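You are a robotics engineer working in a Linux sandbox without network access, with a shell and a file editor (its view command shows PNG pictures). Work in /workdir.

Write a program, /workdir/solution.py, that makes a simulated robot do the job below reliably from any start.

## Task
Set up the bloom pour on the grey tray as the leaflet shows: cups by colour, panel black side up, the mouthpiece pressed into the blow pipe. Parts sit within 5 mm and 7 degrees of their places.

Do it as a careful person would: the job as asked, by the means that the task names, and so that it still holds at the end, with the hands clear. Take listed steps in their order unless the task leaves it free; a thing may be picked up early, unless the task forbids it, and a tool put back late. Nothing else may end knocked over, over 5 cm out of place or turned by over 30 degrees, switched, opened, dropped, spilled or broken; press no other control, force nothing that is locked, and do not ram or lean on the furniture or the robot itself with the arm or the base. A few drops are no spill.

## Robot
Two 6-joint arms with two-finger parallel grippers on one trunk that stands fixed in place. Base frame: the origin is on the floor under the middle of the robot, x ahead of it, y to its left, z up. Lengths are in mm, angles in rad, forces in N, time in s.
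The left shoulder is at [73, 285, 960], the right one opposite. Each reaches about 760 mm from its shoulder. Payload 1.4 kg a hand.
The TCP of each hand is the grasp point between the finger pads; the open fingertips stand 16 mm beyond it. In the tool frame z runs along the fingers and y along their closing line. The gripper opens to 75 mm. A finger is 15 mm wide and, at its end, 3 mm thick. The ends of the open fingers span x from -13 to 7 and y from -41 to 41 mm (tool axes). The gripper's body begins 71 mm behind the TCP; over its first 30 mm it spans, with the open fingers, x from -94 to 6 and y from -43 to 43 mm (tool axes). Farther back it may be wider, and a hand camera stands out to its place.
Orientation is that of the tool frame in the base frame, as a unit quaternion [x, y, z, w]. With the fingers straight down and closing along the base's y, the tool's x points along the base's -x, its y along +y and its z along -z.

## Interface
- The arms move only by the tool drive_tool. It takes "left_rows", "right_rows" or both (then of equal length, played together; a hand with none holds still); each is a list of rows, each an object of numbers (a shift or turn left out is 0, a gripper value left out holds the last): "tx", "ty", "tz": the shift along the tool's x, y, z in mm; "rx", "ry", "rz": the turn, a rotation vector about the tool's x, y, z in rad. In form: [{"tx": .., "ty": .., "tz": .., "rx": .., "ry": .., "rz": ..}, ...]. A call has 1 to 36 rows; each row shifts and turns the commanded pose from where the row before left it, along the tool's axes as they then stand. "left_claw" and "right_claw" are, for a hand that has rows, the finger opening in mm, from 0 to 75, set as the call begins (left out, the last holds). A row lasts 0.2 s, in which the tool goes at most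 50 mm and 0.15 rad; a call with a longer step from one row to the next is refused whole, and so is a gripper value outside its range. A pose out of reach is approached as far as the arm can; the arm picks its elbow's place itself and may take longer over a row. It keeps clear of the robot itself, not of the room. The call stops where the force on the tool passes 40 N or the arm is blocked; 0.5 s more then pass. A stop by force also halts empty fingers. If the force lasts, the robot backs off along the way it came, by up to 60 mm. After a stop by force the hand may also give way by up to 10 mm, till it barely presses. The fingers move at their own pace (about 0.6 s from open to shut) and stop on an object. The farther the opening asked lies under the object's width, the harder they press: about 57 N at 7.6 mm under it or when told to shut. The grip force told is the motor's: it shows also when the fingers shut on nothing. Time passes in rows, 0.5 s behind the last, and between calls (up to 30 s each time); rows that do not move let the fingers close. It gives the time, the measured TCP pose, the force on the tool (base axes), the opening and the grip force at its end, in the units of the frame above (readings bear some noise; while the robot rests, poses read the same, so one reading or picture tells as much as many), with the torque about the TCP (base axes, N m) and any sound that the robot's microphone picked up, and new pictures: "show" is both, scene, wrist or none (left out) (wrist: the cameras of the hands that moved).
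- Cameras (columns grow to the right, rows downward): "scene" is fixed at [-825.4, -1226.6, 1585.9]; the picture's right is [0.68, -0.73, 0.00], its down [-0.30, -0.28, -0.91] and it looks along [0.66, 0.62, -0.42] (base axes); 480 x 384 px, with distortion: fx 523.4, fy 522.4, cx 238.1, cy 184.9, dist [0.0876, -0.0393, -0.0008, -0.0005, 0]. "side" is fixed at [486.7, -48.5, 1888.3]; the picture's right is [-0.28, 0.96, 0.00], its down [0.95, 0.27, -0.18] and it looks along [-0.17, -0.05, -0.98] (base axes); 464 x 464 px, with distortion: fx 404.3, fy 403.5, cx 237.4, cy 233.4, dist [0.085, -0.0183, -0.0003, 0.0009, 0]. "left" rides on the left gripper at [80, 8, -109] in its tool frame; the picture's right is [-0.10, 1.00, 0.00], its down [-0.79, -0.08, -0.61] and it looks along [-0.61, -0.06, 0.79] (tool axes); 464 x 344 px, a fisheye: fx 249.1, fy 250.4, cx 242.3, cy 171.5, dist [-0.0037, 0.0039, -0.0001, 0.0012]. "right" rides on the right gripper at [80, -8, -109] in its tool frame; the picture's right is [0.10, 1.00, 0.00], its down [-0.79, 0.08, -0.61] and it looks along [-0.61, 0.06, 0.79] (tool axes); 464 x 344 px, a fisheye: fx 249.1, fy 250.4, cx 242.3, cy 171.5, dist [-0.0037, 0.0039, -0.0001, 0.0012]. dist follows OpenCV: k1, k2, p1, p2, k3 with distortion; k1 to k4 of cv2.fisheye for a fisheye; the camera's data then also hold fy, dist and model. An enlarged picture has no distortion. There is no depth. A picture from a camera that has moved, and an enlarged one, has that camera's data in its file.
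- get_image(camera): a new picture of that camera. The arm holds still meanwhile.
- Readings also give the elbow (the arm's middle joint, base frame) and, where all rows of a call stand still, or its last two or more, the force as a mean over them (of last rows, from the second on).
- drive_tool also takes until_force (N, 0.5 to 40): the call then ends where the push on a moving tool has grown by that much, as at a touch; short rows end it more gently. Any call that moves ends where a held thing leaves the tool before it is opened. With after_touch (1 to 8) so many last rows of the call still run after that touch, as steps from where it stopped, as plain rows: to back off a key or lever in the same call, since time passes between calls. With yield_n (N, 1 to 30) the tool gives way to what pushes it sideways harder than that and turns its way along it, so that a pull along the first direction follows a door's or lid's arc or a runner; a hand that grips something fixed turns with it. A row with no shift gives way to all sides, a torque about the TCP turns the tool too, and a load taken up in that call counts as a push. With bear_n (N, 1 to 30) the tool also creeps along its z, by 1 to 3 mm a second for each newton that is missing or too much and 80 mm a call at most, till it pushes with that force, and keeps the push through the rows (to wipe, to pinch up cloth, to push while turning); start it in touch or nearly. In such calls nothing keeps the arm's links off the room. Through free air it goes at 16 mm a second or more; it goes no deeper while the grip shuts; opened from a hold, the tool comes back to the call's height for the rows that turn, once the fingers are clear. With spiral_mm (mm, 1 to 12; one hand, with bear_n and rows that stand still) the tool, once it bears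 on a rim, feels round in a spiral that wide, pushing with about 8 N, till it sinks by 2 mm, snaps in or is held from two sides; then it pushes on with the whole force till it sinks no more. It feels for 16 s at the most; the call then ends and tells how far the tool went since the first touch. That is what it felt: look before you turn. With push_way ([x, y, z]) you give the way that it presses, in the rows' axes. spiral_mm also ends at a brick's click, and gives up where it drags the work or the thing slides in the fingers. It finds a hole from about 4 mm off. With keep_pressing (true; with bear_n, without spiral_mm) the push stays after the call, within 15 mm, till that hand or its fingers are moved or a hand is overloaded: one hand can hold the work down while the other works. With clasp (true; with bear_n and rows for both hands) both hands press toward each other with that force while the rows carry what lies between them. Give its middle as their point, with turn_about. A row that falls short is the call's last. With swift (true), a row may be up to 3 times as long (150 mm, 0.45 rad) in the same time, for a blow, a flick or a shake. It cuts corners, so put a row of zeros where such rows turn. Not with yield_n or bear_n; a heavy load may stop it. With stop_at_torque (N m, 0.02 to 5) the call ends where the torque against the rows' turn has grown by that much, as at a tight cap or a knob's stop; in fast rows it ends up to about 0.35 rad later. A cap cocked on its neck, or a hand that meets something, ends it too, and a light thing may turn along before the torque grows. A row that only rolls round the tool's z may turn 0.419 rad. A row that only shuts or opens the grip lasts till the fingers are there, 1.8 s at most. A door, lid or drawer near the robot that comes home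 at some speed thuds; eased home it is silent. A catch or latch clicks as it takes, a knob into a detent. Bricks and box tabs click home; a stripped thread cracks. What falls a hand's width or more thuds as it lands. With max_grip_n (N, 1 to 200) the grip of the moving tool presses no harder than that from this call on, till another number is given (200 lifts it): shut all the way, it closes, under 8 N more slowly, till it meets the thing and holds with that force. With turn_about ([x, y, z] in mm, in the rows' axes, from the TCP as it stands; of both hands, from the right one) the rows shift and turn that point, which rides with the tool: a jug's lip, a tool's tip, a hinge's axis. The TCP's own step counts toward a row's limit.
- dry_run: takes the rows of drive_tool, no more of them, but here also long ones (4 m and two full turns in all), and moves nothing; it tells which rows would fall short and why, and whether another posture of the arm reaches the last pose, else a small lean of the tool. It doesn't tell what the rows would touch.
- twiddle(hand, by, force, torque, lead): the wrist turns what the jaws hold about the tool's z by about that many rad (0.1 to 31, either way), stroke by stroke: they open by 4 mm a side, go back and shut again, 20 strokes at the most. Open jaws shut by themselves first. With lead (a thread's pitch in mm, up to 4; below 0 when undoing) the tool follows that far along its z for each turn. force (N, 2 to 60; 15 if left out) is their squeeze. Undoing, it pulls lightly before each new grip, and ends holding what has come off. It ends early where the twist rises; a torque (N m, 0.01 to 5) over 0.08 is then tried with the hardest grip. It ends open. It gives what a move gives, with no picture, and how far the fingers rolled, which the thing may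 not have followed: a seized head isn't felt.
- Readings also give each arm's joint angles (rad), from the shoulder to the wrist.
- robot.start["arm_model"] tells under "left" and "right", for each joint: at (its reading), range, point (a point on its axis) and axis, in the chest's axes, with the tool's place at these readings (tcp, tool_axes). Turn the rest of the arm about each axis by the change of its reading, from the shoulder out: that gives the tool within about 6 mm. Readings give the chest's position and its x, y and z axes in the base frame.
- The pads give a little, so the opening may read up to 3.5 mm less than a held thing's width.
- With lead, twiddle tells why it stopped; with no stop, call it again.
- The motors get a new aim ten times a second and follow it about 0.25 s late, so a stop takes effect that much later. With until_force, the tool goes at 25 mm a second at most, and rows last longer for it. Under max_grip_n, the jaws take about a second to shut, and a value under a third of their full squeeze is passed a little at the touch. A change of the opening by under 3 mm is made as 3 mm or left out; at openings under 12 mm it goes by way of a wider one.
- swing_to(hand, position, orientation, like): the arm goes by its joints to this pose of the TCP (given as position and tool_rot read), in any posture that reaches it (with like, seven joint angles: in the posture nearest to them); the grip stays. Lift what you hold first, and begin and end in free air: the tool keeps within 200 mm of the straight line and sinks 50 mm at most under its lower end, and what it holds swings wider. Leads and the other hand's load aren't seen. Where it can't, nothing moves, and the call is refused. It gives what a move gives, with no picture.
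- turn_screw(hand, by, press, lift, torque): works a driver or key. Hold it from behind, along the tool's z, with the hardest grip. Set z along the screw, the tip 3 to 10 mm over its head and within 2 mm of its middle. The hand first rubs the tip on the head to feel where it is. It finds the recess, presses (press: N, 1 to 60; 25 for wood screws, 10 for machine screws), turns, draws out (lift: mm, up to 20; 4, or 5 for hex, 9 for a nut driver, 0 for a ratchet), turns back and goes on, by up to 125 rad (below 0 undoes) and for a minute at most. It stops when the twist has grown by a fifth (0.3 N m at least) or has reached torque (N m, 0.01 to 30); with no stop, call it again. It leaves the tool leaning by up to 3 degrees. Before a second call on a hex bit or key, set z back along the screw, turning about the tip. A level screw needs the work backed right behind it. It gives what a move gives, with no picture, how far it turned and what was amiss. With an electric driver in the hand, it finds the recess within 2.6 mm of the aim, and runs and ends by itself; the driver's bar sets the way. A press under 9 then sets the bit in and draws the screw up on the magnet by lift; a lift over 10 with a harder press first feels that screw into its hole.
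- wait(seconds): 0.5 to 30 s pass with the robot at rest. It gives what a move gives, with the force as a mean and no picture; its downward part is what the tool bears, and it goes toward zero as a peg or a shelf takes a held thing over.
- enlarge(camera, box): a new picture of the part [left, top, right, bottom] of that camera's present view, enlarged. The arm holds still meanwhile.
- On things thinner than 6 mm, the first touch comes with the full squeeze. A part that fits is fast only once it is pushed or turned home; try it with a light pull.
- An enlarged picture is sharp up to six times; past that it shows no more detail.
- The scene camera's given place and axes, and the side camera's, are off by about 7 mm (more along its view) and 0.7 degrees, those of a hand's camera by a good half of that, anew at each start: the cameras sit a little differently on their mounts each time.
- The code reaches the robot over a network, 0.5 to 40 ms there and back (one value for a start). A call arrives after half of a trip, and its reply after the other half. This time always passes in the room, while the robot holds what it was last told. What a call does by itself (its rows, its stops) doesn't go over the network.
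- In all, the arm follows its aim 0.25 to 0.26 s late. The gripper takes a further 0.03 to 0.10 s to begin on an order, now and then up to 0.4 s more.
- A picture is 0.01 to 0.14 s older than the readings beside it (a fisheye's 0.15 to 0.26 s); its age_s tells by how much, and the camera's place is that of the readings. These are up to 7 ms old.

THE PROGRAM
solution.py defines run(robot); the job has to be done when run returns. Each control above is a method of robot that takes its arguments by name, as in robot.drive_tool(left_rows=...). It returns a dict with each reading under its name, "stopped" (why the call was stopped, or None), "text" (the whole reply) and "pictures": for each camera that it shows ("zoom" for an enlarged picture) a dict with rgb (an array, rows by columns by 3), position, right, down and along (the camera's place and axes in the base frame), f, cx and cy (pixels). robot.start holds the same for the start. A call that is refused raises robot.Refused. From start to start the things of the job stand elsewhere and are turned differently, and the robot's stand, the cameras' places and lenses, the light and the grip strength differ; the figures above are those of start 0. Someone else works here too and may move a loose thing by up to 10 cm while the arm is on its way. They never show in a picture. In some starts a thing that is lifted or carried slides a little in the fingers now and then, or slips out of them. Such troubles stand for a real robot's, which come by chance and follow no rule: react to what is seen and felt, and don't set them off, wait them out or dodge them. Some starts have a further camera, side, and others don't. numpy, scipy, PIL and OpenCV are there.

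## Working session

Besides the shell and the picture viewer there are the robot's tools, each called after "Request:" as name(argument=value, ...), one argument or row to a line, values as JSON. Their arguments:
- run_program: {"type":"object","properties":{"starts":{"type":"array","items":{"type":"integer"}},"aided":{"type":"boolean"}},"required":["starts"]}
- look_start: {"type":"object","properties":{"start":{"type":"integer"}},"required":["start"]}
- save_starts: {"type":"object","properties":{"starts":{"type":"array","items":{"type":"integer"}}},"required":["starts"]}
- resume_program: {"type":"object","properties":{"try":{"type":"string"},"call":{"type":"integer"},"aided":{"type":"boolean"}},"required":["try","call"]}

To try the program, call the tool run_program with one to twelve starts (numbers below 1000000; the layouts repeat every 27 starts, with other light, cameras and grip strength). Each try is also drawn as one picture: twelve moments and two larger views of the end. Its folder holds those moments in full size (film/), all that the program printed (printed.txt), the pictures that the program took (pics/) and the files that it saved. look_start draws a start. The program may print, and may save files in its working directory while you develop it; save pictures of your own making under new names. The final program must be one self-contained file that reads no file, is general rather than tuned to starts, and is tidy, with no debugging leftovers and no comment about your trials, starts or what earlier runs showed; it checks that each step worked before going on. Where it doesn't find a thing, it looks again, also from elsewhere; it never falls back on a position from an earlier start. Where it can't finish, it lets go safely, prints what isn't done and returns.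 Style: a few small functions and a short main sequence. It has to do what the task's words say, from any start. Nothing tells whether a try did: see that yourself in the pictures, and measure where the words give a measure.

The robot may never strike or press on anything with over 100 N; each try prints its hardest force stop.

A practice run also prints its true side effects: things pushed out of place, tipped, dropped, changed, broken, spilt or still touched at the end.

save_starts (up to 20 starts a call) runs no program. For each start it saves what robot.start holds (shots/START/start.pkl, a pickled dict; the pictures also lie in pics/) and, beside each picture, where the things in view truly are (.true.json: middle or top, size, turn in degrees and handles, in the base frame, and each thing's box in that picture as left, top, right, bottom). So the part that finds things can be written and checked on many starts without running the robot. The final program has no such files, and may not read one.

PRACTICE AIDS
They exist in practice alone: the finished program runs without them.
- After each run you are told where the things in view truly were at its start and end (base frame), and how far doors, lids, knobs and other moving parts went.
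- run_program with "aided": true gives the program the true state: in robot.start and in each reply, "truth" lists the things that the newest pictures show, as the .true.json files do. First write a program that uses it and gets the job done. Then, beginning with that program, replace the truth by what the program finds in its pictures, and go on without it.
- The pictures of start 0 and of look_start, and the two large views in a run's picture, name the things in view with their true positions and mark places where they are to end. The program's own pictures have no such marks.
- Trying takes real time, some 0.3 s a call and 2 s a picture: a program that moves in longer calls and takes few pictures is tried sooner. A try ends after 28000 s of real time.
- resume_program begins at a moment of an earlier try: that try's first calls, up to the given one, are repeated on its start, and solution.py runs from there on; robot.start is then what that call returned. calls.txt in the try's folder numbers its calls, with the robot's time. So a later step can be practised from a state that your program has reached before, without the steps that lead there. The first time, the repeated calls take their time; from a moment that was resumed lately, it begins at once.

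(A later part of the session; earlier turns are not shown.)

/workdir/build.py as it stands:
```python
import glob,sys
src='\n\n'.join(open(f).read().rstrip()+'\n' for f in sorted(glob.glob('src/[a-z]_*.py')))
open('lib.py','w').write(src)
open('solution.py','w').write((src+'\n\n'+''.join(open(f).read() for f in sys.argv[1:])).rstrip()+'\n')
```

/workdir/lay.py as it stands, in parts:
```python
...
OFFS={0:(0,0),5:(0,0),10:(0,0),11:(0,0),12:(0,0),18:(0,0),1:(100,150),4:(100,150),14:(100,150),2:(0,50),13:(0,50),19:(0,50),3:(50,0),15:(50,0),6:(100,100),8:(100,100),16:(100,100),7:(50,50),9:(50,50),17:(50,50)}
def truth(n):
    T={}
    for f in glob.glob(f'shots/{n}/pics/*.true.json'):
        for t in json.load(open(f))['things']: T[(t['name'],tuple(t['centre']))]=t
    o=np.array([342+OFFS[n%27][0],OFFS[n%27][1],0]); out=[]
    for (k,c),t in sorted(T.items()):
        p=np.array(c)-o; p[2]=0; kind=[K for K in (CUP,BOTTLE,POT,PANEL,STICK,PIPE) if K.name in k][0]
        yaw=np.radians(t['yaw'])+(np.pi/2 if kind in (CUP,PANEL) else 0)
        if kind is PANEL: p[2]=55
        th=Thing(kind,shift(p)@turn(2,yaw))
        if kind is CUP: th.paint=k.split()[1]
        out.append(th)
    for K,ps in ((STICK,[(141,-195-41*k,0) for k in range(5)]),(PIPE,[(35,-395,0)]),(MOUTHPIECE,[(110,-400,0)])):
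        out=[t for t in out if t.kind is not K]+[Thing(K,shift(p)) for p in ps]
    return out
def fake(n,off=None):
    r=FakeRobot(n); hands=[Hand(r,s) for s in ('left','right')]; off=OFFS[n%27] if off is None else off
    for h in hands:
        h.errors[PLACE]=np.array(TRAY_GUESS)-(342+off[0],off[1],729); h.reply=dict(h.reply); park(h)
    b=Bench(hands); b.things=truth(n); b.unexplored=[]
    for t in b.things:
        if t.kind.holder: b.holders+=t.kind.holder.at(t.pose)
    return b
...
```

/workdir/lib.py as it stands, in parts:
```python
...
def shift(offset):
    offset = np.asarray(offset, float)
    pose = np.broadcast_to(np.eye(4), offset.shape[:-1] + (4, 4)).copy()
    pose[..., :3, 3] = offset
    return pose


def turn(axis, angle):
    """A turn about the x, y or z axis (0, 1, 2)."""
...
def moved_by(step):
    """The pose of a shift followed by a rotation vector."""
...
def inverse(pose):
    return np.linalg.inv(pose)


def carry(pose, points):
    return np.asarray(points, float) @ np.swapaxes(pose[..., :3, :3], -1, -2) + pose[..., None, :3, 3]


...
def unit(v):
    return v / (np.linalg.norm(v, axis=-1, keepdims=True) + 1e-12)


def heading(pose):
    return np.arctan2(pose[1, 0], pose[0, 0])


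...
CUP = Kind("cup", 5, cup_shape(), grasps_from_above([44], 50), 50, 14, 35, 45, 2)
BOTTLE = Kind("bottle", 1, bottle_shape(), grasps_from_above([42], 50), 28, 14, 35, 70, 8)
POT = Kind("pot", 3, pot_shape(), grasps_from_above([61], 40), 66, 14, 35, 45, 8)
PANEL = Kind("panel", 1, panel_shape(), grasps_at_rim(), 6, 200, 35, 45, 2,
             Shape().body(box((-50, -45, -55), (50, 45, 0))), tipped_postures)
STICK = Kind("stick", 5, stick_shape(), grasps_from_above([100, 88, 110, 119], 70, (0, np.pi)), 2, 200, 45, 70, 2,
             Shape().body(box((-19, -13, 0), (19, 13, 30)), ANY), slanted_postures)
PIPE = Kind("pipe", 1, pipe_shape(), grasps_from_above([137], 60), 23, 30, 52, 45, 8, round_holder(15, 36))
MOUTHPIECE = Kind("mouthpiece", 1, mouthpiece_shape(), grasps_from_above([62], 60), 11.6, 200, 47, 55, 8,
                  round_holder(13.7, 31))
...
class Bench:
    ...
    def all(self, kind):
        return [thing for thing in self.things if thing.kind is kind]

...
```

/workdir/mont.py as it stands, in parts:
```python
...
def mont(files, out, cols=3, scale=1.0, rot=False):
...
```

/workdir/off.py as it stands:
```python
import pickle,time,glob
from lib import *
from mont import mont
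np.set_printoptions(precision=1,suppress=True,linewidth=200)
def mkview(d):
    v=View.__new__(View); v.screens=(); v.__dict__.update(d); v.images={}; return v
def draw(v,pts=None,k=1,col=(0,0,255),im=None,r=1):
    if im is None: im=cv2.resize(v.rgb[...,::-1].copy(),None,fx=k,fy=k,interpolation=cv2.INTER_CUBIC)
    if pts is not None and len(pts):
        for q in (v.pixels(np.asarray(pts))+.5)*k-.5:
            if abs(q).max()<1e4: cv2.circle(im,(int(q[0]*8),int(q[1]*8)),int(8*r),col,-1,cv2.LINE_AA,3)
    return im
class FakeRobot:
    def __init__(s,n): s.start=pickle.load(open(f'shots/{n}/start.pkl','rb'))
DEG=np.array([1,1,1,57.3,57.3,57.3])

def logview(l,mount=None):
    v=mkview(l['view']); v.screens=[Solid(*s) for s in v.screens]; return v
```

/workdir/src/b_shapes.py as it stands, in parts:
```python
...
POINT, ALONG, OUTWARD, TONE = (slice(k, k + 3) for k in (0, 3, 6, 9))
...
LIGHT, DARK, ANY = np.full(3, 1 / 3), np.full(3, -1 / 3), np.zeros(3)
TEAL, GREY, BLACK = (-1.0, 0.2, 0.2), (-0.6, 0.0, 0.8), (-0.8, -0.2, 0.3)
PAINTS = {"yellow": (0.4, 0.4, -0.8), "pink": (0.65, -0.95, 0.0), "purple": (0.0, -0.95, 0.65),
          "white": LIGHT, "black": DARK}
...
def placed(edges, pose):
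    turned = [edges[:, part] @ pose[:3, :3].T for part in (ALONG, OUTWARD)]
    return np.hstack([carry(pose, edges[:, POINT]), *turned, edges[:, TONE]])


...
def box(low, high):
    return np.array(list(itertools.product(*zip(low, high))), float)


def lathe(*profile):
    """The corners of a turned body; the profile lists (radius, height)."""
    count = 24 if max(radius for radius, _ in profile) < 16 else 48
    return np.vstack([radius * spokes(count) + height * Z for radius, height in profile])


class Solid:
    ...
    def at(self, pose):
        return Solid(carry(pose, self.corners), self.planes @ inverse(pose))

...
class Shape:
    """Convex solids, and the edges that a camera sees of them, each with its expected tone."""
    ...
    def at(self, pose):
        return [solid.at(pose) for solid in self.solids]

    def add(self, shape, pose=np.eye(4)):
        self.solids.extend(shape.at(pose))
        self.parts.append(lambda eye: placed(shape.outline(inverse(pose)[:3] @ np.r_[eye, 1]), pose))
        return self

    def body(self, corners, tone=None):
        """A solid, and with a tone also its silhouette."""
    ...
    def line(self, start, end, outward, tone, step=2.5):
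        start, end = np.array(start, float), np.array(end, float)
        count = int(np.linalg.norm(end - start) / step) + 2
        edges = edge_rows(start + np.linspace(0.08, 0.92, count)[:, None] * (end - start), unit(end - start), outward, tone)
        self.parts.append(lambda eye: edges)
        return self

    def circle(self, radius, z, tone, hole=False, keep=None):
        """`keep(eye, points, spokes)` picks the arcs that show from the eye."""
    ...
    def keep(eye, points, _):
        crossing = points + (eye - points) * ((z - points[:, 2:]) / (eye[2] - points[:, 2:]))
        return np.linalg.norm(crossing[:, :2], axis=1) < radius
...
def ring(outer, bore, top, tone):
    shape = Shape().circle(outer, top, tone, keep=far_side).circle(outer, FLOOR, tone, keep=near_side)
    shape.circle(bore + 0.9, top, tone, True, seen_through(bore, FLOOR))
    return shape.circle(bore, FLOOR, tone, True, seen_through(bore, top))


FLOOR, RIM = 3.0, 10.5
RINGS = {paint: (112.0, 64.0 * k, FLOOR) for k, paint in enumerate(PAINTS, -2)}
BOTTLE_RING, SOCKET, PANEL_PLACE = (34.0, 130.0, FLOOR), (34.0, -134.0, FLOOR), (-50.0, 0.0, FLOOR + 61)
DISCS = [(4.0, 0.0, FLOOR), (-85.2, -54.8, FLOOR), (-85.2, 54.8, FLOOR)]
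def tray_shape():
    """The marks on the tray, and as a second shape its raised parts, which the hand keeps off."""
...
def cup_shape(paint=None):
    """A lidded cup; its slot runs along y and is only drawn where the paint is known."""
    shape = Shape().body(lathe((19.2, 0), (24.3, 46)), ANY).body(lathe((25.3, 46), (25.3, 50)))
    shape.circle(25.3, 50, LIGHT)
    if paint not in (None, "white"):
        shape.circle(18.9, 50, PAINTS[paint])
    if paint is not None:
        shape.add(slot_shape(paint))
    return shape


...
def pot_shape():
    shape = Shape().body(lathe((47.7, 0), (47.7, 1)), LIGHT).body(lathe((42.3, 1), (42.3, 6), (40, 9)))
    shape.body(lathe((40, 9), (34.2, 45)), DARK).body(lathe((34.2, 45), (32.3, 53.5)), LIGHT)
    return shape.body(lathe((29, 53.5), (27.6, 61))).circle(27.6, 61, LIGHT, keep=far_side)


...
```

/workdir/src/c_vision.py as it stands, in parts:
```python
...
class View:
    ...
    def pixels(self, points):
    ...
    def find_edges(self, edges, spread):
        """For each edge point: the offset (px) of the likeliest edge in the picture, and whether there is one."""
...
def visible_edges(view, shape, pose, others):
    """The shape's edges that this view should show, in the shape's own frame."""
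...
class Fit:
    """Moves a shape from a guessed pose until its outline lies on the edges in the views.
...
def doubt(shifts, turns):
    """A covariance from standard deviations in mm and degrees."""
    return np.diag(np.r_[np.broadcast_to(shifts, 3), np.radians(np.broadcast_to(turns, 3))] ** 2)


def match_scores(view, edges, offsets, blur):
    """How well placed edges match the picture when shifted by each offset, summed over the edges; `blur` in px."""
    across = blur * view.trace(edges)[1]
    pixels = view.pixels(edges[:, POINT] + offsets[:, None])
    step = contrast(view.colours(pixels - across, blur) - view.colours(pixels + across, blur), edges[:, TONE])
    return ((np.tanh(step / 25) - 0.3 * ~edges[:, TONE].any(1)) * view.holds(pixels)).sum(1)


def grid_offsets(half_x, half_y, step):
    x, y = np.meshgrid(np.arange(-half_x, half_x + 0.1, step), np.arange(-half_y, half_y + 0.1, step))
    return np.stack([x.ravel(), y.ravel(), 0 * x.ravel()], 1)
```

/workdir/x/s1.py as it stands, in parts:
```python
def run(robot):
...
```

View /workdir/v/a.png

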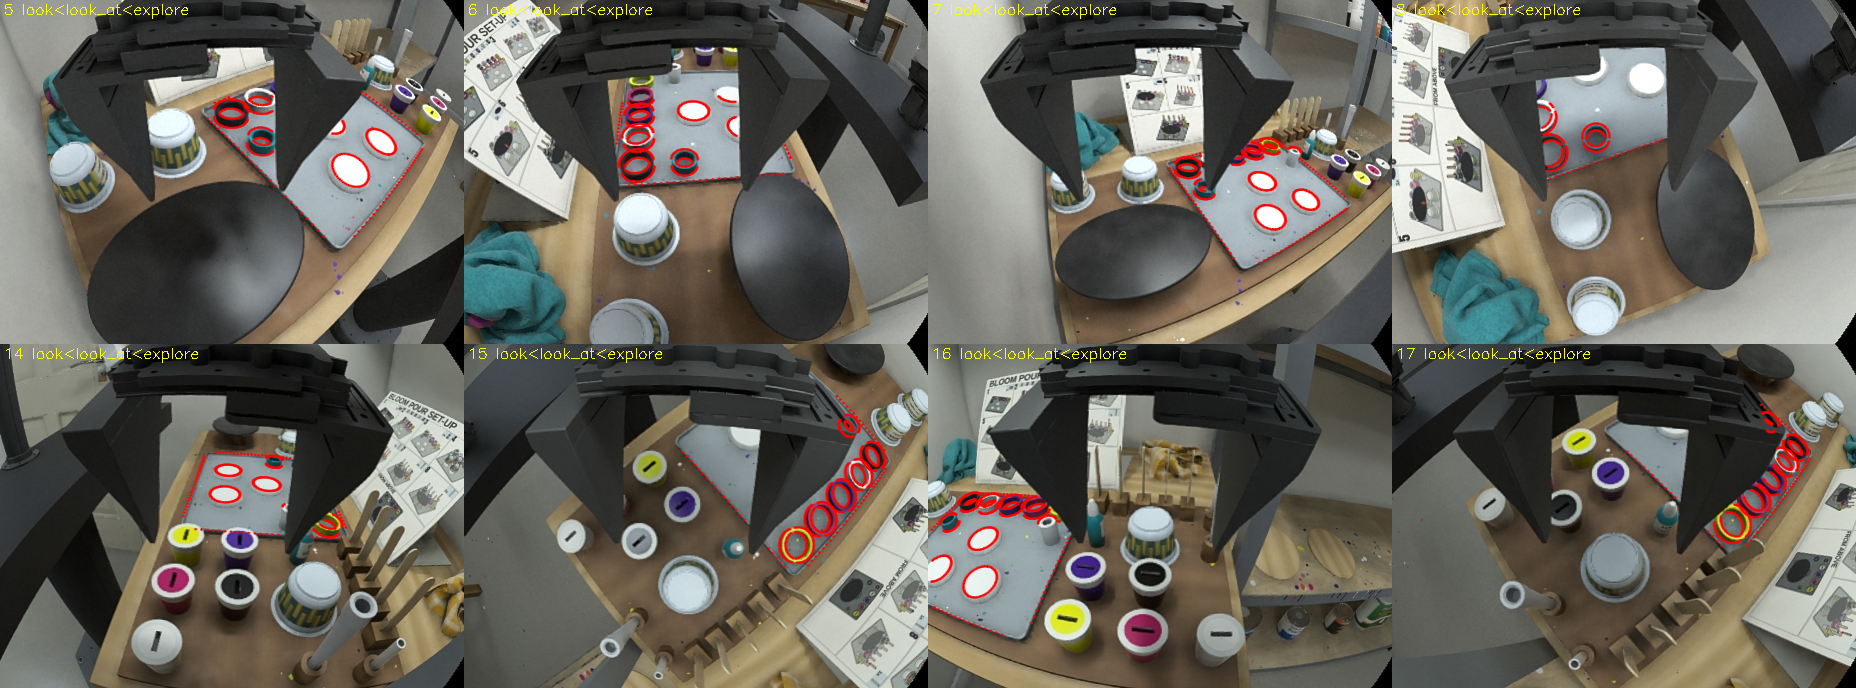

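```bash
cd /workdir && cat > dt.py <<'EOF'
from lay import *
import sys
def load(run):
    LOG=pickle.load(open(run+'/log.pkl','rb'))[0]
    return [logview(l) for l in LOG if l['tag'].startswith('look')]
def quality(views, shape, pose, others):
    tot=cnt=0
    for v in views:
        e=visible_edges(v,shape,pose,others)
        if len(e): tot+=match_scores(v,placed(e,pose),np.zeros((1,3)),1.15)[0]; cnt+=len(e)
    return tot,cnt
def near(views,p): return [v for v in views if np.linalg.norm(v.pose[:3,3]-p)<520]
def cands(views, shape, z, yaws, others, n):
    offsets=grid_offsets(20,20,4); out=[]
    for tile in grid_offsets(176,418,44):
        if abs(tile[1])<150: continue
        for yaw in yaws:
            pose=shift(tile+z*Z)@turn(2,yaw); sc=np.zeros(len(offsets))
            for v in near(views,tile):
                e=visible_edges(v,shape,pose,others)[::3]
                if len(e): sc+=match_scores(v,placed(e,pose),offsets,2.5)
            out.append((sc.max(),shift(offsets[sc.argmax()])@pose))
    out.sort(key=lambda c:-c[0]); keep=[]
    for s,p in out:
        if all(np.linalg.norm(p[:3,3]-q[:3,3])>15 for _,q in keep): keep.append((s,p))
    return keep[:n]
if __name__=='__main__':
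  for n in map(int,sys.argv[1:]):
    views=load(f'runs/013_start{n}'); T=truth(n); others=[]
    for K,z,yaws in ((PANEL,55,np.radians(np.arange(0,180,15))),(POT,0,[0]),(CUP,0,[0]),(BOTTLE,0,[0]),(PIPE,0,[0]),(MOUTHPIECE,0,[0]),(STICK,0,np.radians([0,45,90,135]))):
        t0=time.time(); shape=Shape().add(K.shape)
        if K.holder and K is not PANEL: shape.add(K.holder)
        r=[]
        for s,p in cands(views,shape,z,yaws,others,K.count+3):
            vs=near(views,p[:3,3])
            f=Fit(vs,shape,p,doubt((5,5,.5),(.3,.3,15)),others); q,c=quality(vs,shape,f.pose,others)
            d=min((f.pose[:3,3]-t.pose[:3,3] for t in T if t.kind is K),key=np.linalg.norm)
            r.append(f"{s:.0f}:{f.share:.2f}/{q/max(c,1):.2f}/{c}"+(f"({d[0]:.1f},{d[1]:.1f},{d[2]:.1f}"+(f",{np.degrees(heading(f.pose)):.0f}" if K in (STICK,PANEL) else '')+')' if np.linalg.norm(d)<12 else 'X'))
        print(n,K.name,f'{time.time()-t0:.0f}s',' '.join(r))
        for t in T:
            if t.kind is K: others+=shape.at(t.pose)
EOF
python dt.py 0 1
```

```text
0 panel 17s 258:0.54/0.62/1293(-3.3,5.5,-0.2,-1) 147:0.19/0.25/1248X 128:0.19/0.22/1190X 117:0.18/0.21/1300X
0 pot 3s 460:0.73/0.76/1904(-1.5,-1.2,-0.6) 406:0.77/0.81/1583(-0.5,6.3,-0.6) 188:0.61/0.71/850(-0.8,7.7,0.0) 107:0.11/0.10/1546X 99:0.12/0.12/1645X 96:0.11/0.10/1955X
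0 cup 1s 141:0.63/0.77/591(-2.9,0.4,-0.5) 137:0.68/0.71/543(-3.4,0.4,-0.4) 129:0.70/0.69/529(-4.2,-2.3,-0.1) 128:0.70/0.75/534(-2.9,-1.0,-0.5) 116:0.71/0.73/456(-3.8,-0.9,-0.2) 65:0.18/0.42/181X 61:0.24/0.14/666X 59:0.22/0.18/236X
0 bottle 1s 144:0.67/0.61/728(-2.6,-2.5,-0.1) 93:0.25/0.20/755X 85:0.22/0.18/793X 77:0.18/0.10/643X
0 pipe 2s 109:0.33/0.15/1054X 105:0.23/0.16/911X 103:0.30/0.13/834X 103:0.33/0.18/855X
0 mouthpiece 1s 89:0.27/0.21/538X 88:0.18/0.15/489X 87:0.22/0.15/876X 86:0.32/0.20/848X
0 stick 5s 116:0.56/0.38/828(-0.3,-1.2,-0.6,1) 103:0.60/0.38/726(0.2,-0.4,-0.6,-1) 92:0.28/0.23/829X 92:0.28/0.19/783X 91:0.21/0.11/360X 90:0.31/0.25/711X 88:0.33/0.28/460X 88:0.25/0.15/552X
1 panel 18s 222:0.62/0.65/1082(-2.9,6.1,-0.1,-0) 135:0.38/0.38/1068X 103:0.19/0.21/1018X 99:0.24/0.22/1126X
1 pot 3s 436:0.72/0.71/1918(-1.7,-1.3,-0.1) 430:0.81/0.79/1742(-0.5,6.5,-0.3) 185:0.82/0.77/803(-0.2,8.5,-0.1) 104:0.12/0.11/2108X 99:0.10/0.12/1776X 92:0.15/0.09/1977X
1 cup 1s 157:0.78/0.73/645(-2.5,-0.2,-0.7) 140:0.76/0.67/606(-3.7,0.1,-0.4) 137:0.74/0.74/565(-2.7,-1.0,-0.4) 121:0.77/0.66/541(-3.7,-2.1,-0.1) 99:0.66/0.66/439(-3.7,-0.7,-0.2) 59:0.18/0.11/534X 59:0.44/0.72/92X 58:0.19/0.12/652X
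1 bottle 1s 132:0.83/0.61/716(-1.2,0.0,-0.5) 98:0.25/0.17/795X 77:0.25/0.16/912X 75:0.23/0.23/490X
1 pipe 2s 114:0.27/0.16/1202X 104:0.30/0.13/574X 97:0.30/0.16/877X 96:0.35/0.16/803X
1 mouthpiece 1s 116:0.26/0.22/1014X 91:0.30/0.18/702X 90:0.25/0.12/850X 86:0.26/0.13/430X
1 stick 5s 118:0.31/0.21/973X 105:0.60/0.39/684(0.3,-0.9,0.0,5) 96:0.62/0.37/693(-0.6,-1.1,-0.4,1) 86:0.39/0.25/517X 86:0.31/0.13/889X 85:0.70/0.39/639(-0.0,-1.7,-0.2,1) 84:0.24/0.12/501X 82:0.67/0.36/649(0.0,-1.8,-0.0,1)
```

```bash
cd /workdir && python - <<'EOF'
import json,glob
for f in glob.glob('shots/5/pics/*.true.json')[:4]:
    d=json.load(open(f)); print(f,{k:(v if k!='things' else len(v)) for k,v in d.items()})
    seen=set()
    for t in d['things']:
        if t['name'] not in seen and len(seen)<9: print('  ',{k:v for k,v in t.items() if k!='box'})
        seen.add(t['name'])
    if len(seen)>7: break
EOF
cat > dt2.py <<'EOF'
from dt import *
A=[];B=[]
for n in (0,1,2,3,7,8):
    views=load(f'runs/013_start{n}'); T=truth(n)
    for t in T:
        K=t.kind
        if K in (PIPE,MOUTHPIECE): continue
        shape=Shape().add(K.shape)
        if K is STICK: shape.add(K.holder)
        p=t.pose.copy(); p[:2,3]=p[:2,3]*1.013+(-1.7,3)
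        f=Fit(near(views,p[:3,3]),shape,p,doubt((5,5,5),(.3,.3,15)),[s for o in T if o is not t for s in o.solids])
        if f.share>.5: A.append(t.pose[:3,3]); B.append((K.name,f.pose[:3,3]))
A=np.array(A); N=np.array([b[0] for b in B]); B=np.array([b[1] for b in B])
np.set_printoptions(precision=4)
M=np.c_[A[:,:2],np.ones(len(A))]; c=np.linalg.lstsq(M,B-A,rcond=None)[0]; print(c.T); r=B-A-M@c
np.set_printoptions(precision=2)
for k in set(N): print(k,(N==k).sum(),r[N==k].mean(0),r[N==k].std(0),(B-A)[N==k,2].mean())
EOF
python dt2.py
```

```text
shots/5/pics/000_side.true.json {'time_s': 0.0, 'things': 16}
   {'name': 'stand pot', 'centre': [427.0, 244.0, 759.0], 'size': [95.0, 95.0, 61.0], 'yaw': 14.0, 'tilt': 0, 'foot_top_z': [729.0, 790.0]}
   {'name': 'primed oval panel', 'centre': [267.0, 302.0, 787.0], 'size': [220.0, 150.0, 6.0], 'yaw': -90.0, 'tilt': 0, 'foot_top_z': [784.0, 790.0]}
   {'name': 'mixing stick', 'centre': [483.0, -195.0, 794.0], 'size': [18.0, 2.0, 130.0], 'yaw': 0.0, 'tilt': 1, 'foot_top_z': [729.0, 859.0]}
   {'name': 'lidded black paint cup', 'centre': [292.0, -308.0, 754.0], 'size': [50.0, 50.0, 50.0], 'yaw': -90.0, 'tilt': 0, 'foot_top_z': [729.0, 779.0]}
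   {'name': 'lidded white paint cup', 'centre': [213.0, -409.0, 754.0], 'size': [50.0, 50.0, 50.0], 'yaw': -137.0, 'tilt': 0, 'foot_top_z': [729.0, 779.0]}
   {'name': 'lidded pink paint cup', 'centre': [217.0, -308.0, 754.0], 'size': [50.0, 50.0, 50.0], 'yaw': -90.0, 'tilt': 0, 'foot_top_z': [729.0, 779.0]}
   {'name': 'lidded yellow paint cup', 'centre': [217.0, -228.0, 754.0], 'size': [50.0, 50.0, 50.0], 'yaw': -90.0, 'tilt': 0, 'foot_top_z': [729.0, 779.0]}
   {'name': 'lidded purple paint cup', 'centre': [292.0, -228.0, 754.0], 'size': [50.0, 50.0, 50.0], 'yaw': -90.0, 'tilt': 0, 'foot_top_z': [729.0, 779.0]}
   {'name': 'activator bottle', 'centre': [291.0, -404.0, 771.0], 'size': [28.0, 28.0, 84.0], 'yaw': -168.0, 'tilt': 0, 'foot_top_z': [729.0, 813.0]}
[[ 0.0118  0.0005 -2.2367]
 [-0.0023  0.0136  3.0952]
 [-0.0078  0.0026 -0.5466]]
cup 30 [ 0.06  0.11 -0.19] [0.26 0.39 0.67] -0.744223201007283
stick 30 [-0.05 -0.15 -0.39] [0.58 0.48 0.67] -2.7483301170343606
bottle 6 [0.05 0.05 1.16] [0.56 0.51 0.91] -0.14892051167143483
panel 6 [-0.31 -0.87 -0.67] [0.69 1.13 0.67] 0.1489754171060961
pot 18 [0.08 0.34 0.8 ] [0.36 0.37 0.57] -0.14302387683415366
```

```bash
cd /workdir && cat > ba2.py <<'EOF'
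from dt import *
import collections
# bundle adjustment: every view's pose, and per group of edges an offset; the things' true places are the gauge
objs=[]
for (x,y,_),o,b,top,tone,nm in [(at,28.2,21.9,18.1,PAINTS[p],p) for p,at in RINGS.items()]+[(BOTTLE_RING,21.1,15,19.3,TEAL,'teal')]:
    objs.append((nm,'teal' if nm=='teal' else 'ring',ring(o,b,top,tone),shift((x,y,0))))
so=Shape().body(lathe((15.1,0),(15.1,40.1))).circle(15.1,40.1,LIGHT,keep=far_side).circle(7.7,37.8,LIGHT,True); objs.append(('socket','socket',so,shift(SOCKET)))
for i,at in enumerate(DISCS): objs.append((f'disc{i}','disc',Shape().circle(30.5,10.2,LIGHT),shift(at)))
for x,out in ((150.6,1),(-154,-1)):
    objs.append((None,f'rimx{out}',Shape().line((x,-160,RIM),(x,160,RIM),out*X,GREY,12),np.eye(4)))
    objs.append((None,f'rimy{out}',Shape().line((-150,167.6*out,RIM),(147,167.6*out,RIM),out*Y,GREY,12),np.eye(4)))
IDX={}; val=np.zeros(600); SD={}
def ix(k,sd):
    SD[k]=sd; return IDX.setdefault(k,len(IDX))
data=[]
for n in (0,1,2,3,7,8):
    T=truth(n); sol=[s for t in T for s in t.solids]; so=list(objs)
    for j,t in enumerate(T):
        K=t.kind; shape=Shape().add(K.shape)
        if K is STICK: shape.add(K.holder)
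        p=shift((-2.2,3.1,0))@t.pose
        if K in (PIPE,MOUTHPIECE): continue
        so.append((f'~{n}.{j}',K.name,shape,p))
    for v in load(f'runs/013_start{n}'):
        v.pose=v.pose.copy(); v.pose[:3,3]/=1.0127; E=[];G=[]
        for nm,kind,shape,p in so:
            if np.linalg.norm(p[:3,3]-v.pose[:3,3])>560: continue
            own=[s for s in sol if np.linalg.norm(s.ball[:2]-p[:2,3])>8]
            e=visible_edges(v,shape,p,own)
            for row,w in zip(e,placed(e,p)):
                flat=abs(row[5])<.3; r=np.hypot(row[0],row[1]); g=[]
                o=unit(w[OUTWARD]*(1,1,0))
                if nm: g+=[(ix((nm,'x'),.3 if nm[0]=='~' else 5),X),(ix((nm,'y'),.3 if nm[0]=='~' else 5),Y)]
                if kind.startswith('rim'): g+=[(ix((kind,'r'),5),o),(ix(('rim','z'),5),Z)]
                elif kind in('stick','panel'): g+=[(ix((kind,'r',row[2]>31),1),w[OUTWARD])]
                elif flat: key=(kind,round(r,1),round(row[2],1)); g+=[(ix(key+('r',),2),unit((w[:3]-p[:3,3])*(1,1,0))),(ix(key+('z',),.1 if row[2]==0 else 3),Z)]
                else: g+=[(ix((kind,'side',int(row[2]//15)),1),o)]
                if nm is None or nm[0]!='~':
                    w=w.copy()
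                E.append(w); G.append(g)
        data.append([v,np.array(E),G])
N=len(IDX); val=val[:N]; sd=np.array([SD[k] for k in IDX])
for nm,kind,_,p in objs:
    if nm: val[IDX[nm,'x']]=p[0,3]*(1/1.0127-1); val[IDX[nm,'y']]=p[1,3]*(1/1.0127-1)
    else: val[IDX[kind,'r']]=-2
for d in data:
    D=np.zeros((len(d[1]),3,N),'f4')
    for i,g in enumerate(d[2]):
        for k,w in g: D[i,:,k]+=w
    cols=np.flatnonzero(np.abs(D).sum((0,1))); d[2]=(cols,D[:,:,cols])
for spread in (2,1.5,1.2,1,1,1,1):
    H=np.diag(1/sd**2); b=-val/sd**2; back=[]; sh=[]
    for v,E,(cols,D) in data:
        e=E.copy(); e[:,:3]+=D@val[cols]; off,found,across=v.find_edges(e,spread); P=e[:,:3]
        Jp=np.stack([((v.pixels(P+1e-3*a)-v.pixels(P))*across).sum(1)/1e-3 for a in (X,Y,Z)],1)
        A=np.c_[Jp,np.cross(P,Jp)]; B=np.einsum('ni,nik->nk',Jp,D); w=found/(1+(off/(.7*spread))**2)**2/2.5; sh.append((w>.1).mean())
        Ai=np.linalg.inv((A.T*w)@A+1e-6*np.eye(6)); AB=(A.T*w)@B; a=(A.T*w)@off
        H[np.ix_(cols,cols)]+=(B.T*w)@B-AB.T@Ai@AB; b[cols]+=(B.T*w)@off-AB.T@Ai@a; back.append((Ai,AB,a))
    dv=np.linalg.solve(H,b); val+=dv
    for (v,E,(cols,D)),(Ai,AB,a) in zip(data,back): v.pose=inverse(moved_by(Ai@(a-AB@dv[cols])))@v.pose
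    print(round(np.mean(sh),3),end=' ')
C=np.sqrt(np.diag(np.linalg.inv(H))); print()
for nm,kind,_,p in objs:
    if nm: print(nm,(p[:2,3]+[val[IDX[nm,'x']],val[IDX[nm,'y']]]).round(2).tolist(),end='; ')
print()
print('; '.join(f"{' '.join(map(str,k))} {val[i]:+.2f}" for k,i in sorted(IDX.items(),key=lambda a:str(a[0])) if k[1] not in('x','y') and C[i]<.35))
EOF
python ba2.py
```

```text
0.87 0.88 0.86 0.839 0.839 0.84 0.84 
yellow [110.12, -125.9]; pink [109.96, -62.87]; purple [109.9, 0.15]; white [110.15, 63.17]; black [109.6, 126.25]; teal [32.89, 128.21]; socket [32.94, -131.98]; disc0 [4.02, 0.18]; disc1 [-83.96, -53.81]; disc2 [-84.04, 54.28]; 
bottle side 0 -0.85; bottle side 1 -0.01; bottle side 2 -0.23; bottle side 3 -0.28; bottle side 4 +0.09; bottle side 5 +0.09; bottle 13.9 0.0 r -1.34; bottle 13.9 0.0 z +0.02; bottle 13.9 52.0 r -0.30; bottle 14.0 52.0 r -0.30; bottle 7.9 59.5 r +0.00; bottle 7.9 72.0 r -0.06; cup side 0 -0.65; cup side 1 -0.13; cup side 2 -0.50; cup 19.2 0.0 r -0.69; cup 19.2 0.0 z +0.01; cup 25.3 50.0 r +0.32; cup 25.3 50.0 z -0.71; disc 30.5 10.2 r -0.10; disc 30.5 10.2 z +1.20; panel r False -0.29; pot side 0 -0.27; pot side 1 -0.18; pot side 2 +0.75; pot side 3 +0.16; pot 27.6 61.0 r +2.55; pot 27.6 61.0 z -2.73; pot 32.2 53.5 r -0.04; pot 34.1 45.0 r -0.50; pot 34.1 45.0 z +0.53; pot 39.9 9.0 r -0.47; pot 39.9 9.0 z +2.80; pot 47.6 0.0 r -0.63; pot 47.6 0.0 z +0.32; pot 47.6 1.0 r -0.40; pot 47.6 1.0 z +1.58; rim z +1.71; rimx-1 r -1.71; rimx1 r -2.04; rimy-1 r -2.28; rimy1 r -2.03; ring 21.9 3.0 r +0.57; ring 21.9 3.0 z +1.60; ring 22.8 18.1 r -1.09; ring 22.8 18.1 z +1.23; ring 28.2 18.1 r -0.47; ring 28.2 18.1 z +2.77; ring 28.2 3.0 r -1.21; ring 28.2 3.0 z +1.93; socket 15.1 40.1 r -0.17; socket 15.1 40.1 z +1.59; stick r False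 +0.11; stick r True +0.14; teal 15.0 3.0 r +0.28; teal 15.9 19.3 r -2.11; teal 21.1 19.3 r -0.33; teal 21.1 19.3 z +2.54; teal 21.1 3.0 r -0.76
```

```bash
cd /workdir && python - <<'EOF'
import cv2
a=cv2.imread('start0/pics/000_side.png'); print(a.shape)
cv2.imwrite('v/a.png',cv2.resize(a[90:330,100:420],None,fx=4,fy=4,interpolation=cv2.INTER_CUBIC))
EOF
ls start0 start0/pics v | head -40; cat start0/pics/000_side.json | head -c 600
```

```text
(464, 464, 3)
start0:
pics

start0/pics:
000_left.json
000_left.png
000_right.json
000_right.png
000_scene.json
000_scene.png
000_side.json
000_side.png

v:
a.png
b.png
{"position": [486.7, -48.5, 1888.3], "right": [-0.277, 0.9609, 0.0], "down": [0.9456, 0.2726, -0.1776], "along": [-0.1707, -0.0492, -0.9841], "f": 404.3, "cx": 237.4, "cy": 233.4, "fy": 403.5, "dist": [0.085, -0.0183, -0.0003, 0.0009, 0], "model": "radial", "age_s": 0.098}
```

View /workdir/v/a.png

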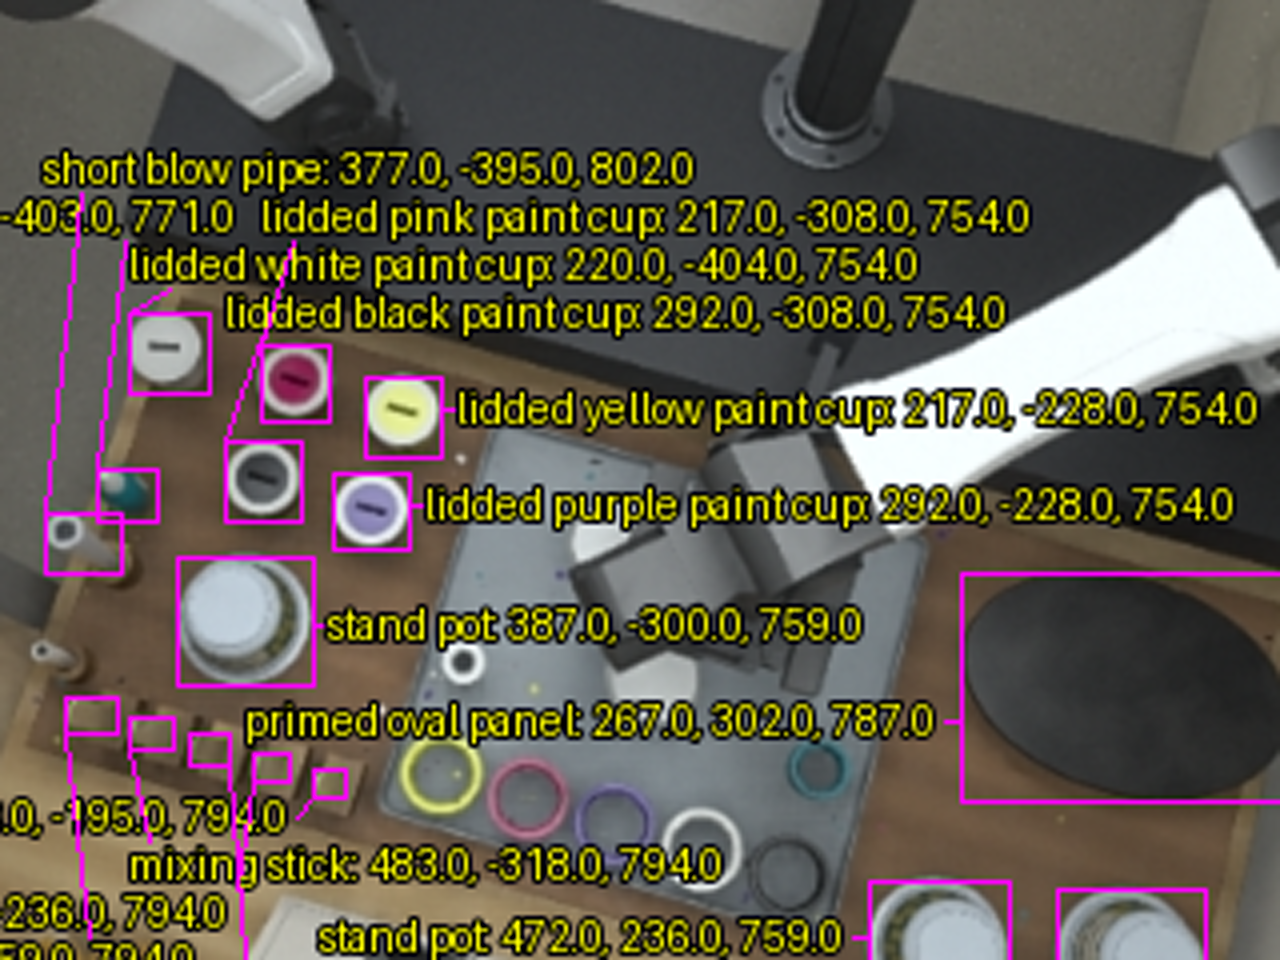

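```bash
cd /workdir && cat lf.py; ls pics | head; for r in runs/00[1-5]*; do echo $r $(ls $r/pics | wc -l) $(ls $r | tr '\n' ' '); done
```

```text
import pickle,cv2,numpy as np
L=pickle.load(open('runs/005_start0/log.pkl','rb'))
im=cv2.resize(L[58]['pic']['rgb'][::-1,::-1,::-1].copy(),None,fx=1.5,fy=1.5,interpolation=cv2.INTER_CUBIC)
src=np.float32([(332,144),(405,184),(482,224),(560,267),(641,311),(287,235),(603,412),(148,427),(539,667)])
T=np.float32([(112,128),(112,64),(112,0),(112,-64),(112,-128),(34,130),(34,-134),(-150,165),(-150,-165)])
k=2.5
dst=np.stack([(180-T[:,1])*k,(170-T[:,0])*k],1)
H,_=cv2.findHomography(src,dst)
print((cv2.perspectiveTransform(src[None],H)[0]-dst)/k)
o=cv2.warpPerspective(im,H,(900,850),flags=cv2.INTER_CUBIC)
o=np.clip(o*1.5,0,255).astype(np.uint8)
def P(x,y): return (int((180-y)*k*8),int((170-x)*k*8))
for c in [(4,0),(-85.2,54.8),(-85.2,-54.8)]: cv2.circle(o,P(*c),int(47.5*k*8),(0,255,0),1,cv2.LINE_AA,3)
cv2.ellipse(o,P(-55,0),(int(110*k*8),int(75*k*8)),0,0,360,(0,0,255),1,cv2.LINE_AA,3)
cv2.rectangle(o,P(150,165),P(-150,-165),(255,0,0),1,cv2.LINE_AA,3)
cv2.imwrite('v/a.png',o)
runs/002_start0 22 calls.txt film film.png pics printed.txt solution.py
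runs/004_start0 24 calls.txt film film.png log.pkl pics printed.txt solution.py
runs/005_start0 166 calls.txt film film.png log.pkl pics printed.txt solution.py
```

```bash
cd /workdir && python - <<'EOF'
import pickle,cv2,numpy as np
L=pickle.load(open('runs/005_start0/log.pkl','rb'))
im=cv2.resize(L[58]['pic']['rgb'][::-1,::-1,::-1].copy(),None,fx=1.5,fy=1.5,interpolation=cv2.INTER_CUBIC)
src=np.float32([(332,144),(405,184),(482,224),(560,267),(641,311),(287,235),(603,412),(148,427),(539,667)])
T=np.float32([(112,126),(112,63),(112,0),(112,-63),(112,-126),(35,128),(35,-132),(-150,165),(-150,-165)])
k=2.5
dst=np.stack([(180-T[:,1])*k,(170-T[:,0])*k],1)
H,_=cv2.findHomography(src,dst)
print(((cv2.perspectiveTransform(src[None],H)[0]-dst)/k).round(1).tolist())
o=cv2.warpPerspective(im,H,(900,850),flags=cv2.INTER_CUBIC)
o=np.clip(o*1.5,0,255).astype(np.uint8); raw=o.copy()
def P(x,y): return (int((180-y)*k*8),int((170-x)*k*8))
for c in [(6,0),(-82,54),(-82,-54)]: cv2.circle(o,P(*c),int(47.5*k*8),(0,255,0),1,cv2.LINE_AA,3)
cv2.ellipse(o,P(-50,0),(int(110*k*8),int(75*k*8)),0,0,360,(0,0,255),1,cv2.LINE_AA,3)
cv2.rectangle(o,P(150,165),P(-150,-165),(255,0,0),1,cv2.LINE_AA,3)
for t in T[:7]: cv2.circle(o,P(*t),int(25*k*8),(255,255,0),1,cv2.LINE_AA,3)
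cv2.imwrite('v/a.png',np.hstack([raw,o]))
EOF
```

```text
[[0.5, -0.20000000298023224], [-0.20000000298023224, 0.20000000298023224], [-0.0, -0.800000011920929], [-0.10000000149011612, -0.10000000149011612], [0.20000000298023224, 0.10000000149011612], [-0.20000000298023224, 0.6000000238418579], [-0.30000001192092896, 0.5], [-0.10000000149011612, -0.10000000149011612], [0.30000001192092896, -0.20000000298023224]]
```

View /workdir/v/a.png

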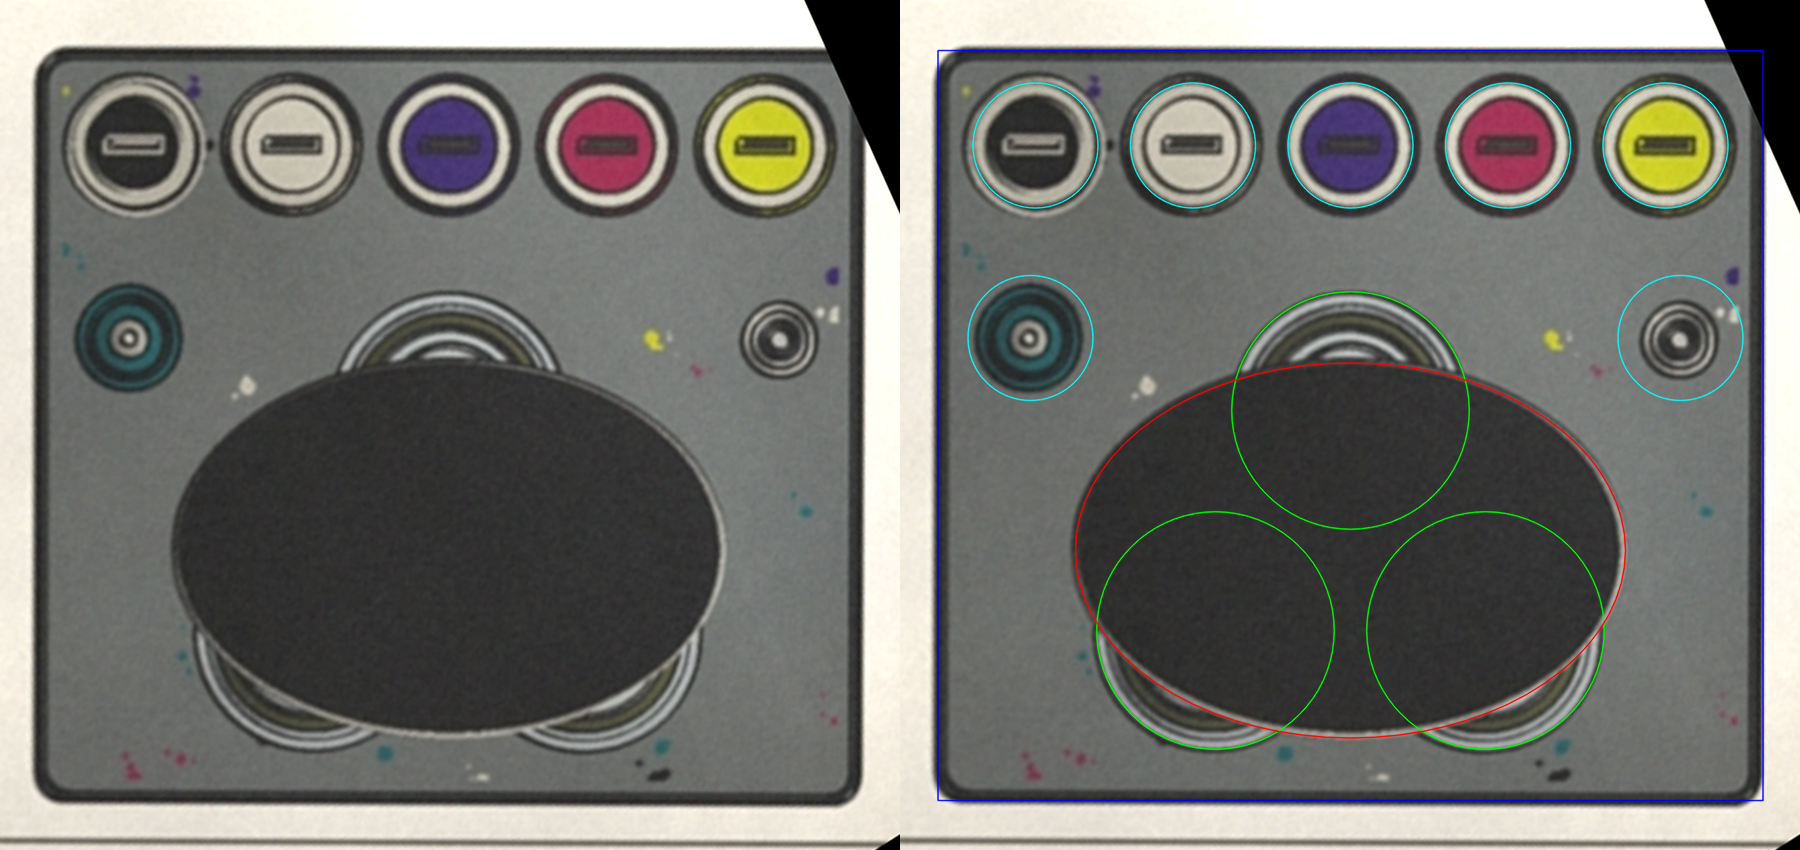

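```bash
cd /workdir && cat > ed.py <<'EOF'
def sub(f,a,b):
    f={'a':'src/a_geometry.py','b':'src/b_shapes.py','c':'src/c_vision.py','d':'src/d_hand.py','e':'src/e_bench.py','f':'src/f_find.py','g':'src/g_plan.py','h':'src/h_work.py','i':'src/i_main.py'}.get(f,f)
    s=open(f).read(); assert s.count(a)==1,(f,a,s.count(a)); open(f,'w').write(s.replace(a,b))
EOF
python - <<'EOF'
from ed import sub
sub('b','''FLOOR, RIM = 3.0, 10.5
RINGS = {paint: (112.0, 64.0 * k, FLOOR) for k, paint in enumerate(PAINTS, -2)}
BOTTLE_RING, SOCKET, PANEL_PLACE = (34.0, 130.0, FLOOR), (34.0, -134.0, FLOOR), (-50.0, 0.0, FLOOR + 61)
DISCS = [(4.0, 0.0, FLOOR), (-85.2, -54.8, FLOOR), (-85.2, 54.8, FLOOR)]
''','''FLOOR, RIM = 4.0, 12.0
RINGS = {paint: (112.0, 63.0 * k, FLOOR) for k, paint in enumerate(PAINTS, -2)}
BOTTLE_RING, SOCKET, PANEL_PLACE = (35.0, 128.0, FLOOR), (35.0, -132.0, FLOOR), (-50.0, 0.0, FLOOR + 61)
DISCS = [(6.0, 0.0, FLOOR), (-82.0, -54.0, FLOOR), (-82.0, 54.0, FLOOR)]
''')
sub('b','shape.circle(bore + 0.9, top, tone, True','shape.circle(bore, top, tone, True')
sub('b','(at, 28.2, 21.9, 18.1, PAINTS[paint])','(at, 27.8, 22.1, 20.0, PAINTS[paint])')
sub('b','(BOTTLE_RING, 21.1, 15.0, 19.3, TEAL)','(BOTTLE_RING, 20.8, 15.0, 21.5, TEAL)')
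sub('b','''lathe((15.1, 0), (15.1, 40.1))).circle(15.1, 40.1, LIGHT, keep=far_side)
    socket.circle(7.7, 37.8, LIGHT, True)''','''lathe((15, 0), (15, 37.7))).circle(15, 37.7, LIGHT, keep=far_side)
    socket.circle(7.6, 35.4, LIGHT, True)''')
sub('b','''        marks.add(Shape().circle(30.5, 10.2, LIGHT), shift(at))
        raised_parts.add(Shape().body(lathe((35, 0), (31, 10.2))), shift(at))
    for x, out in ((150.6, 1), (-154.0, -1)):
        marks.line((x, -160, RIM), (x, 160, RIM), out * X, GREY, 12).line((-150, 167.6 * out, RIM), (147, 167.6 * out, RIM), out * Y, GREY, 12)
        raised_parts.body(box((x, -168, 0), (x - 8 * out, 168, RIM))).body(box((-154, 168 * out, 0), (151, 160 * out, RIM)))
''','''        marks.add(Shape().circle(30.4, 7.4, LIGHT), shift(at))
        raised_parts.add(Shape().body(lathe((35, 0), (31, 7.4))), shift(at))
    for out in (1, -1):
        x, y = 150.4 * out, 165.4 * out
        marks.line((x, -y, RIM), (x, y, RIM), out * X, GREY, 12).line((-x, y, RIM), (x, y, RIM), out * Y, GREY, 12)
        raised_parts.body(box((x, -y, 0), (x - 8 * out, y, RIM))).body(box((-x, y, 0), (x, y - 8 * out, RIM)))
''')
EOF
grep -n "shift(SOCKET)\|shift(at)" src/b_shapes.py; grep -n "disc{i}\|socket" ba2.py | cut -c1-200
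```

```text
140:        shape.add(socket, shift(SOCKET))
142:        marks.add(Shape().circle(30.4, 7.4, LIGHT), shift(at))
143:        raised_parts.add(Shape().body(lathe((35, 0), (31, 7.4))), shift(at))
7:so=Shape().body(lathe((15.1,0),(15.1,40.1))).circle(15.1,40.1,LIGHT,keep=far_side).circle(7.7,37.8,LIGHT,True); objs.append(('socket','socket',so,shift(SOCKET)))
8:for i,at in enumerate(DISCS): objs.append((f'disc{i}','disc',Shape().circle(30.5,10.2,LIGHT),shift(at)))
```

```bash
cd /workdir && python - <<'EOF'
from ed import sub
sub('b','''lathe((15, 0), (15, 37.7))).circle(15, 37.7, LIGHT, keep=far_side)
    socket.circle(7.6, 35.4, LIGHT, True)''','''lathe((15, 0), (15, 40.5))).circle(15, 40.5, LIGHT, keep=far_side)
    socket.circle(7.6, 38.3, LIGHT, True)''')
sub('b','circle(30.4, 7.4, LIGHT)','circle(30.4, 10.2, LIGHT)')
sub('b','(31, 7.4)','(31, 10.2)')
sub('b','lathe((19.2, 0), (24.3, 46)), ANY','lathe((18.8, 0), (24.0, 46)), ANY')
sub('b','''lathe((47.7, 0), (47.7, 1)), LIGHT).body(lathe((42.3, 1), (42.3, 6), (40, 9)))
    shape.body(lathe((40, 9), (34.2, 45)), DARK).body(lathe((34.2, 45), (32.3, 53.5)), LIGHT)
    return shape.body(lathe((29, 53.5), (27.6, 61))).circle(27.6, 61, LIGHT, keep=far_side)''','''lathe((47.4, 0), (47.4, 2)), LIGHT).body(lathe((42.3, 2), (42.3, 7), (39.6, 11)))
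    shape.body(lathe((39.6, 11), (34, 45.5)), DARK).body(lathe((34, 45.5), (32.3, 53.5)), LIGHT)
    return shape.body(lathe((29.5, 53.5), (28.3, 61))).circle(28.5, 60.5, LIGHT, keep=far_side)''')
sub('lay.py','o=np.array([342+OFFS[n%27][0],OFFS[n%27][1],0])','o=np.array([342.3+OFFS[n%27][0],OFFS[n%27][1]-3.1,0])')
sub('lay.py','[(141,-195-41*k,0) for k in range(5)]),(PIPE,[(35,-395,0)]),(MOUTHPIECE,[(110,-400,0)])','[(140.7,-191.9-41*k,0) for k in range(5)]),(PIPE,[(34.7,-391.9,0)]),(MOUTHPIECE,[(109.7,-396.9,0)])')
sub('lay.py','(342+off[0],off[1],729)','(342.3+off[0],off[1]-3.1,729)')
sub('dt.py',"""    return [logview(l) for l in LOG if l['tag'].startswith('look')]
""","""    vs=[logview(l) for l in LOG if l['tag'].startswith('look')]
    if '013' in run:
        m=tray_shape()[0]; sol=[s for t in truth(int(run.split('start')[1])) for s in t.solids]
        for v in vs:
            v.pose=v.pose.copy(); v.pose[:3,3]=v.pose[:3,3]/1.0127+(2,0,1.4); v.pose=inverse(Fit([v],m,np.eye(4),doubt(1.5,.3),sol).pose)@v.pose
    return vs
""")
sub('dt2.py',"p[:2,3]=p[:2,3]*1.013+(-1.7,3)","pass")
sub('dt2.py',"        if K in (PIPE,MOUTHPIECE): continue\n","")
sub('dt2.py',"if K is STICK: shape","if K.holder and K is not PANEL: shape")
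sub('dt2.py',"f.share>.5","f.share>.4")
EOF
python build.py && python dt2.py && cat > dt3.py <<'EOF'
from dt import *
n=int(sys.argv[1]); views=load(f'runs/013_start{n}'); T=truth(n); ims=[]
for v in views[-4:]:
    k=5; im=cv2.resize(v.rgb[...,::-1].copy(),None,fx=k,fy=k,interpolation=cv2.INTER_CUBIC)
    for t in T:
        if t.kind in (PIPE,MOUTHPIECE,STICK):
            sh=Shape().add(t.shape).add(t.kind.holder)
            draw(v,carry(t.pose,visible_edges(v,sh,t.pose,[s for o in T if o is not t for s in o.solids])[:,POINT]),k,(0,0,255),im,1.2)
    c=(v.pixels(np.array([90,-370,70.]))*k).astype(int); c=np.clip(c,400,np.array(im.shape[1::-1])-400)
    ims.append(im[c[1]-400:c[1]+400,c[0]-400:c[0]+400][::-1,::-1])
mont(ims,'v/a.png',4,.6)
EOF
python dt3.py 1
```

```text
[[-0.0012  0.0005  0.0155]
 [-0.0028  0.0011  0.072 ]
 [-0.0047  0.0004 -0.0577]]
bottle 6 [0.05 0.42 0.98] [0.6  0.45 0.73] 0.9109940998583981
stick 30 [-0.16  0.23 -0.41] [0.47 0.31 0.53] -1.221184481836255
panel 6 [-0.41 -0.71 -0.94] [0.25 0.15 0.38] -0.5334034897177607
pipe 6 [0.27 0.59 0.56] [0.24 0.37 0.32] 0.20275350872690565
cup 30 [ 0.03  0.05 -0.14] [0.23 0.42 0.54] 0.1514836204957385
pot 18 [0.15 0.24 0.69] [0.24 0.25 0.32] 0.2768380314010228
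mouthpiece 6 [ 0.25 -2.41  0.05] [0.99 0.89 1.88] -0.665187762399707
```

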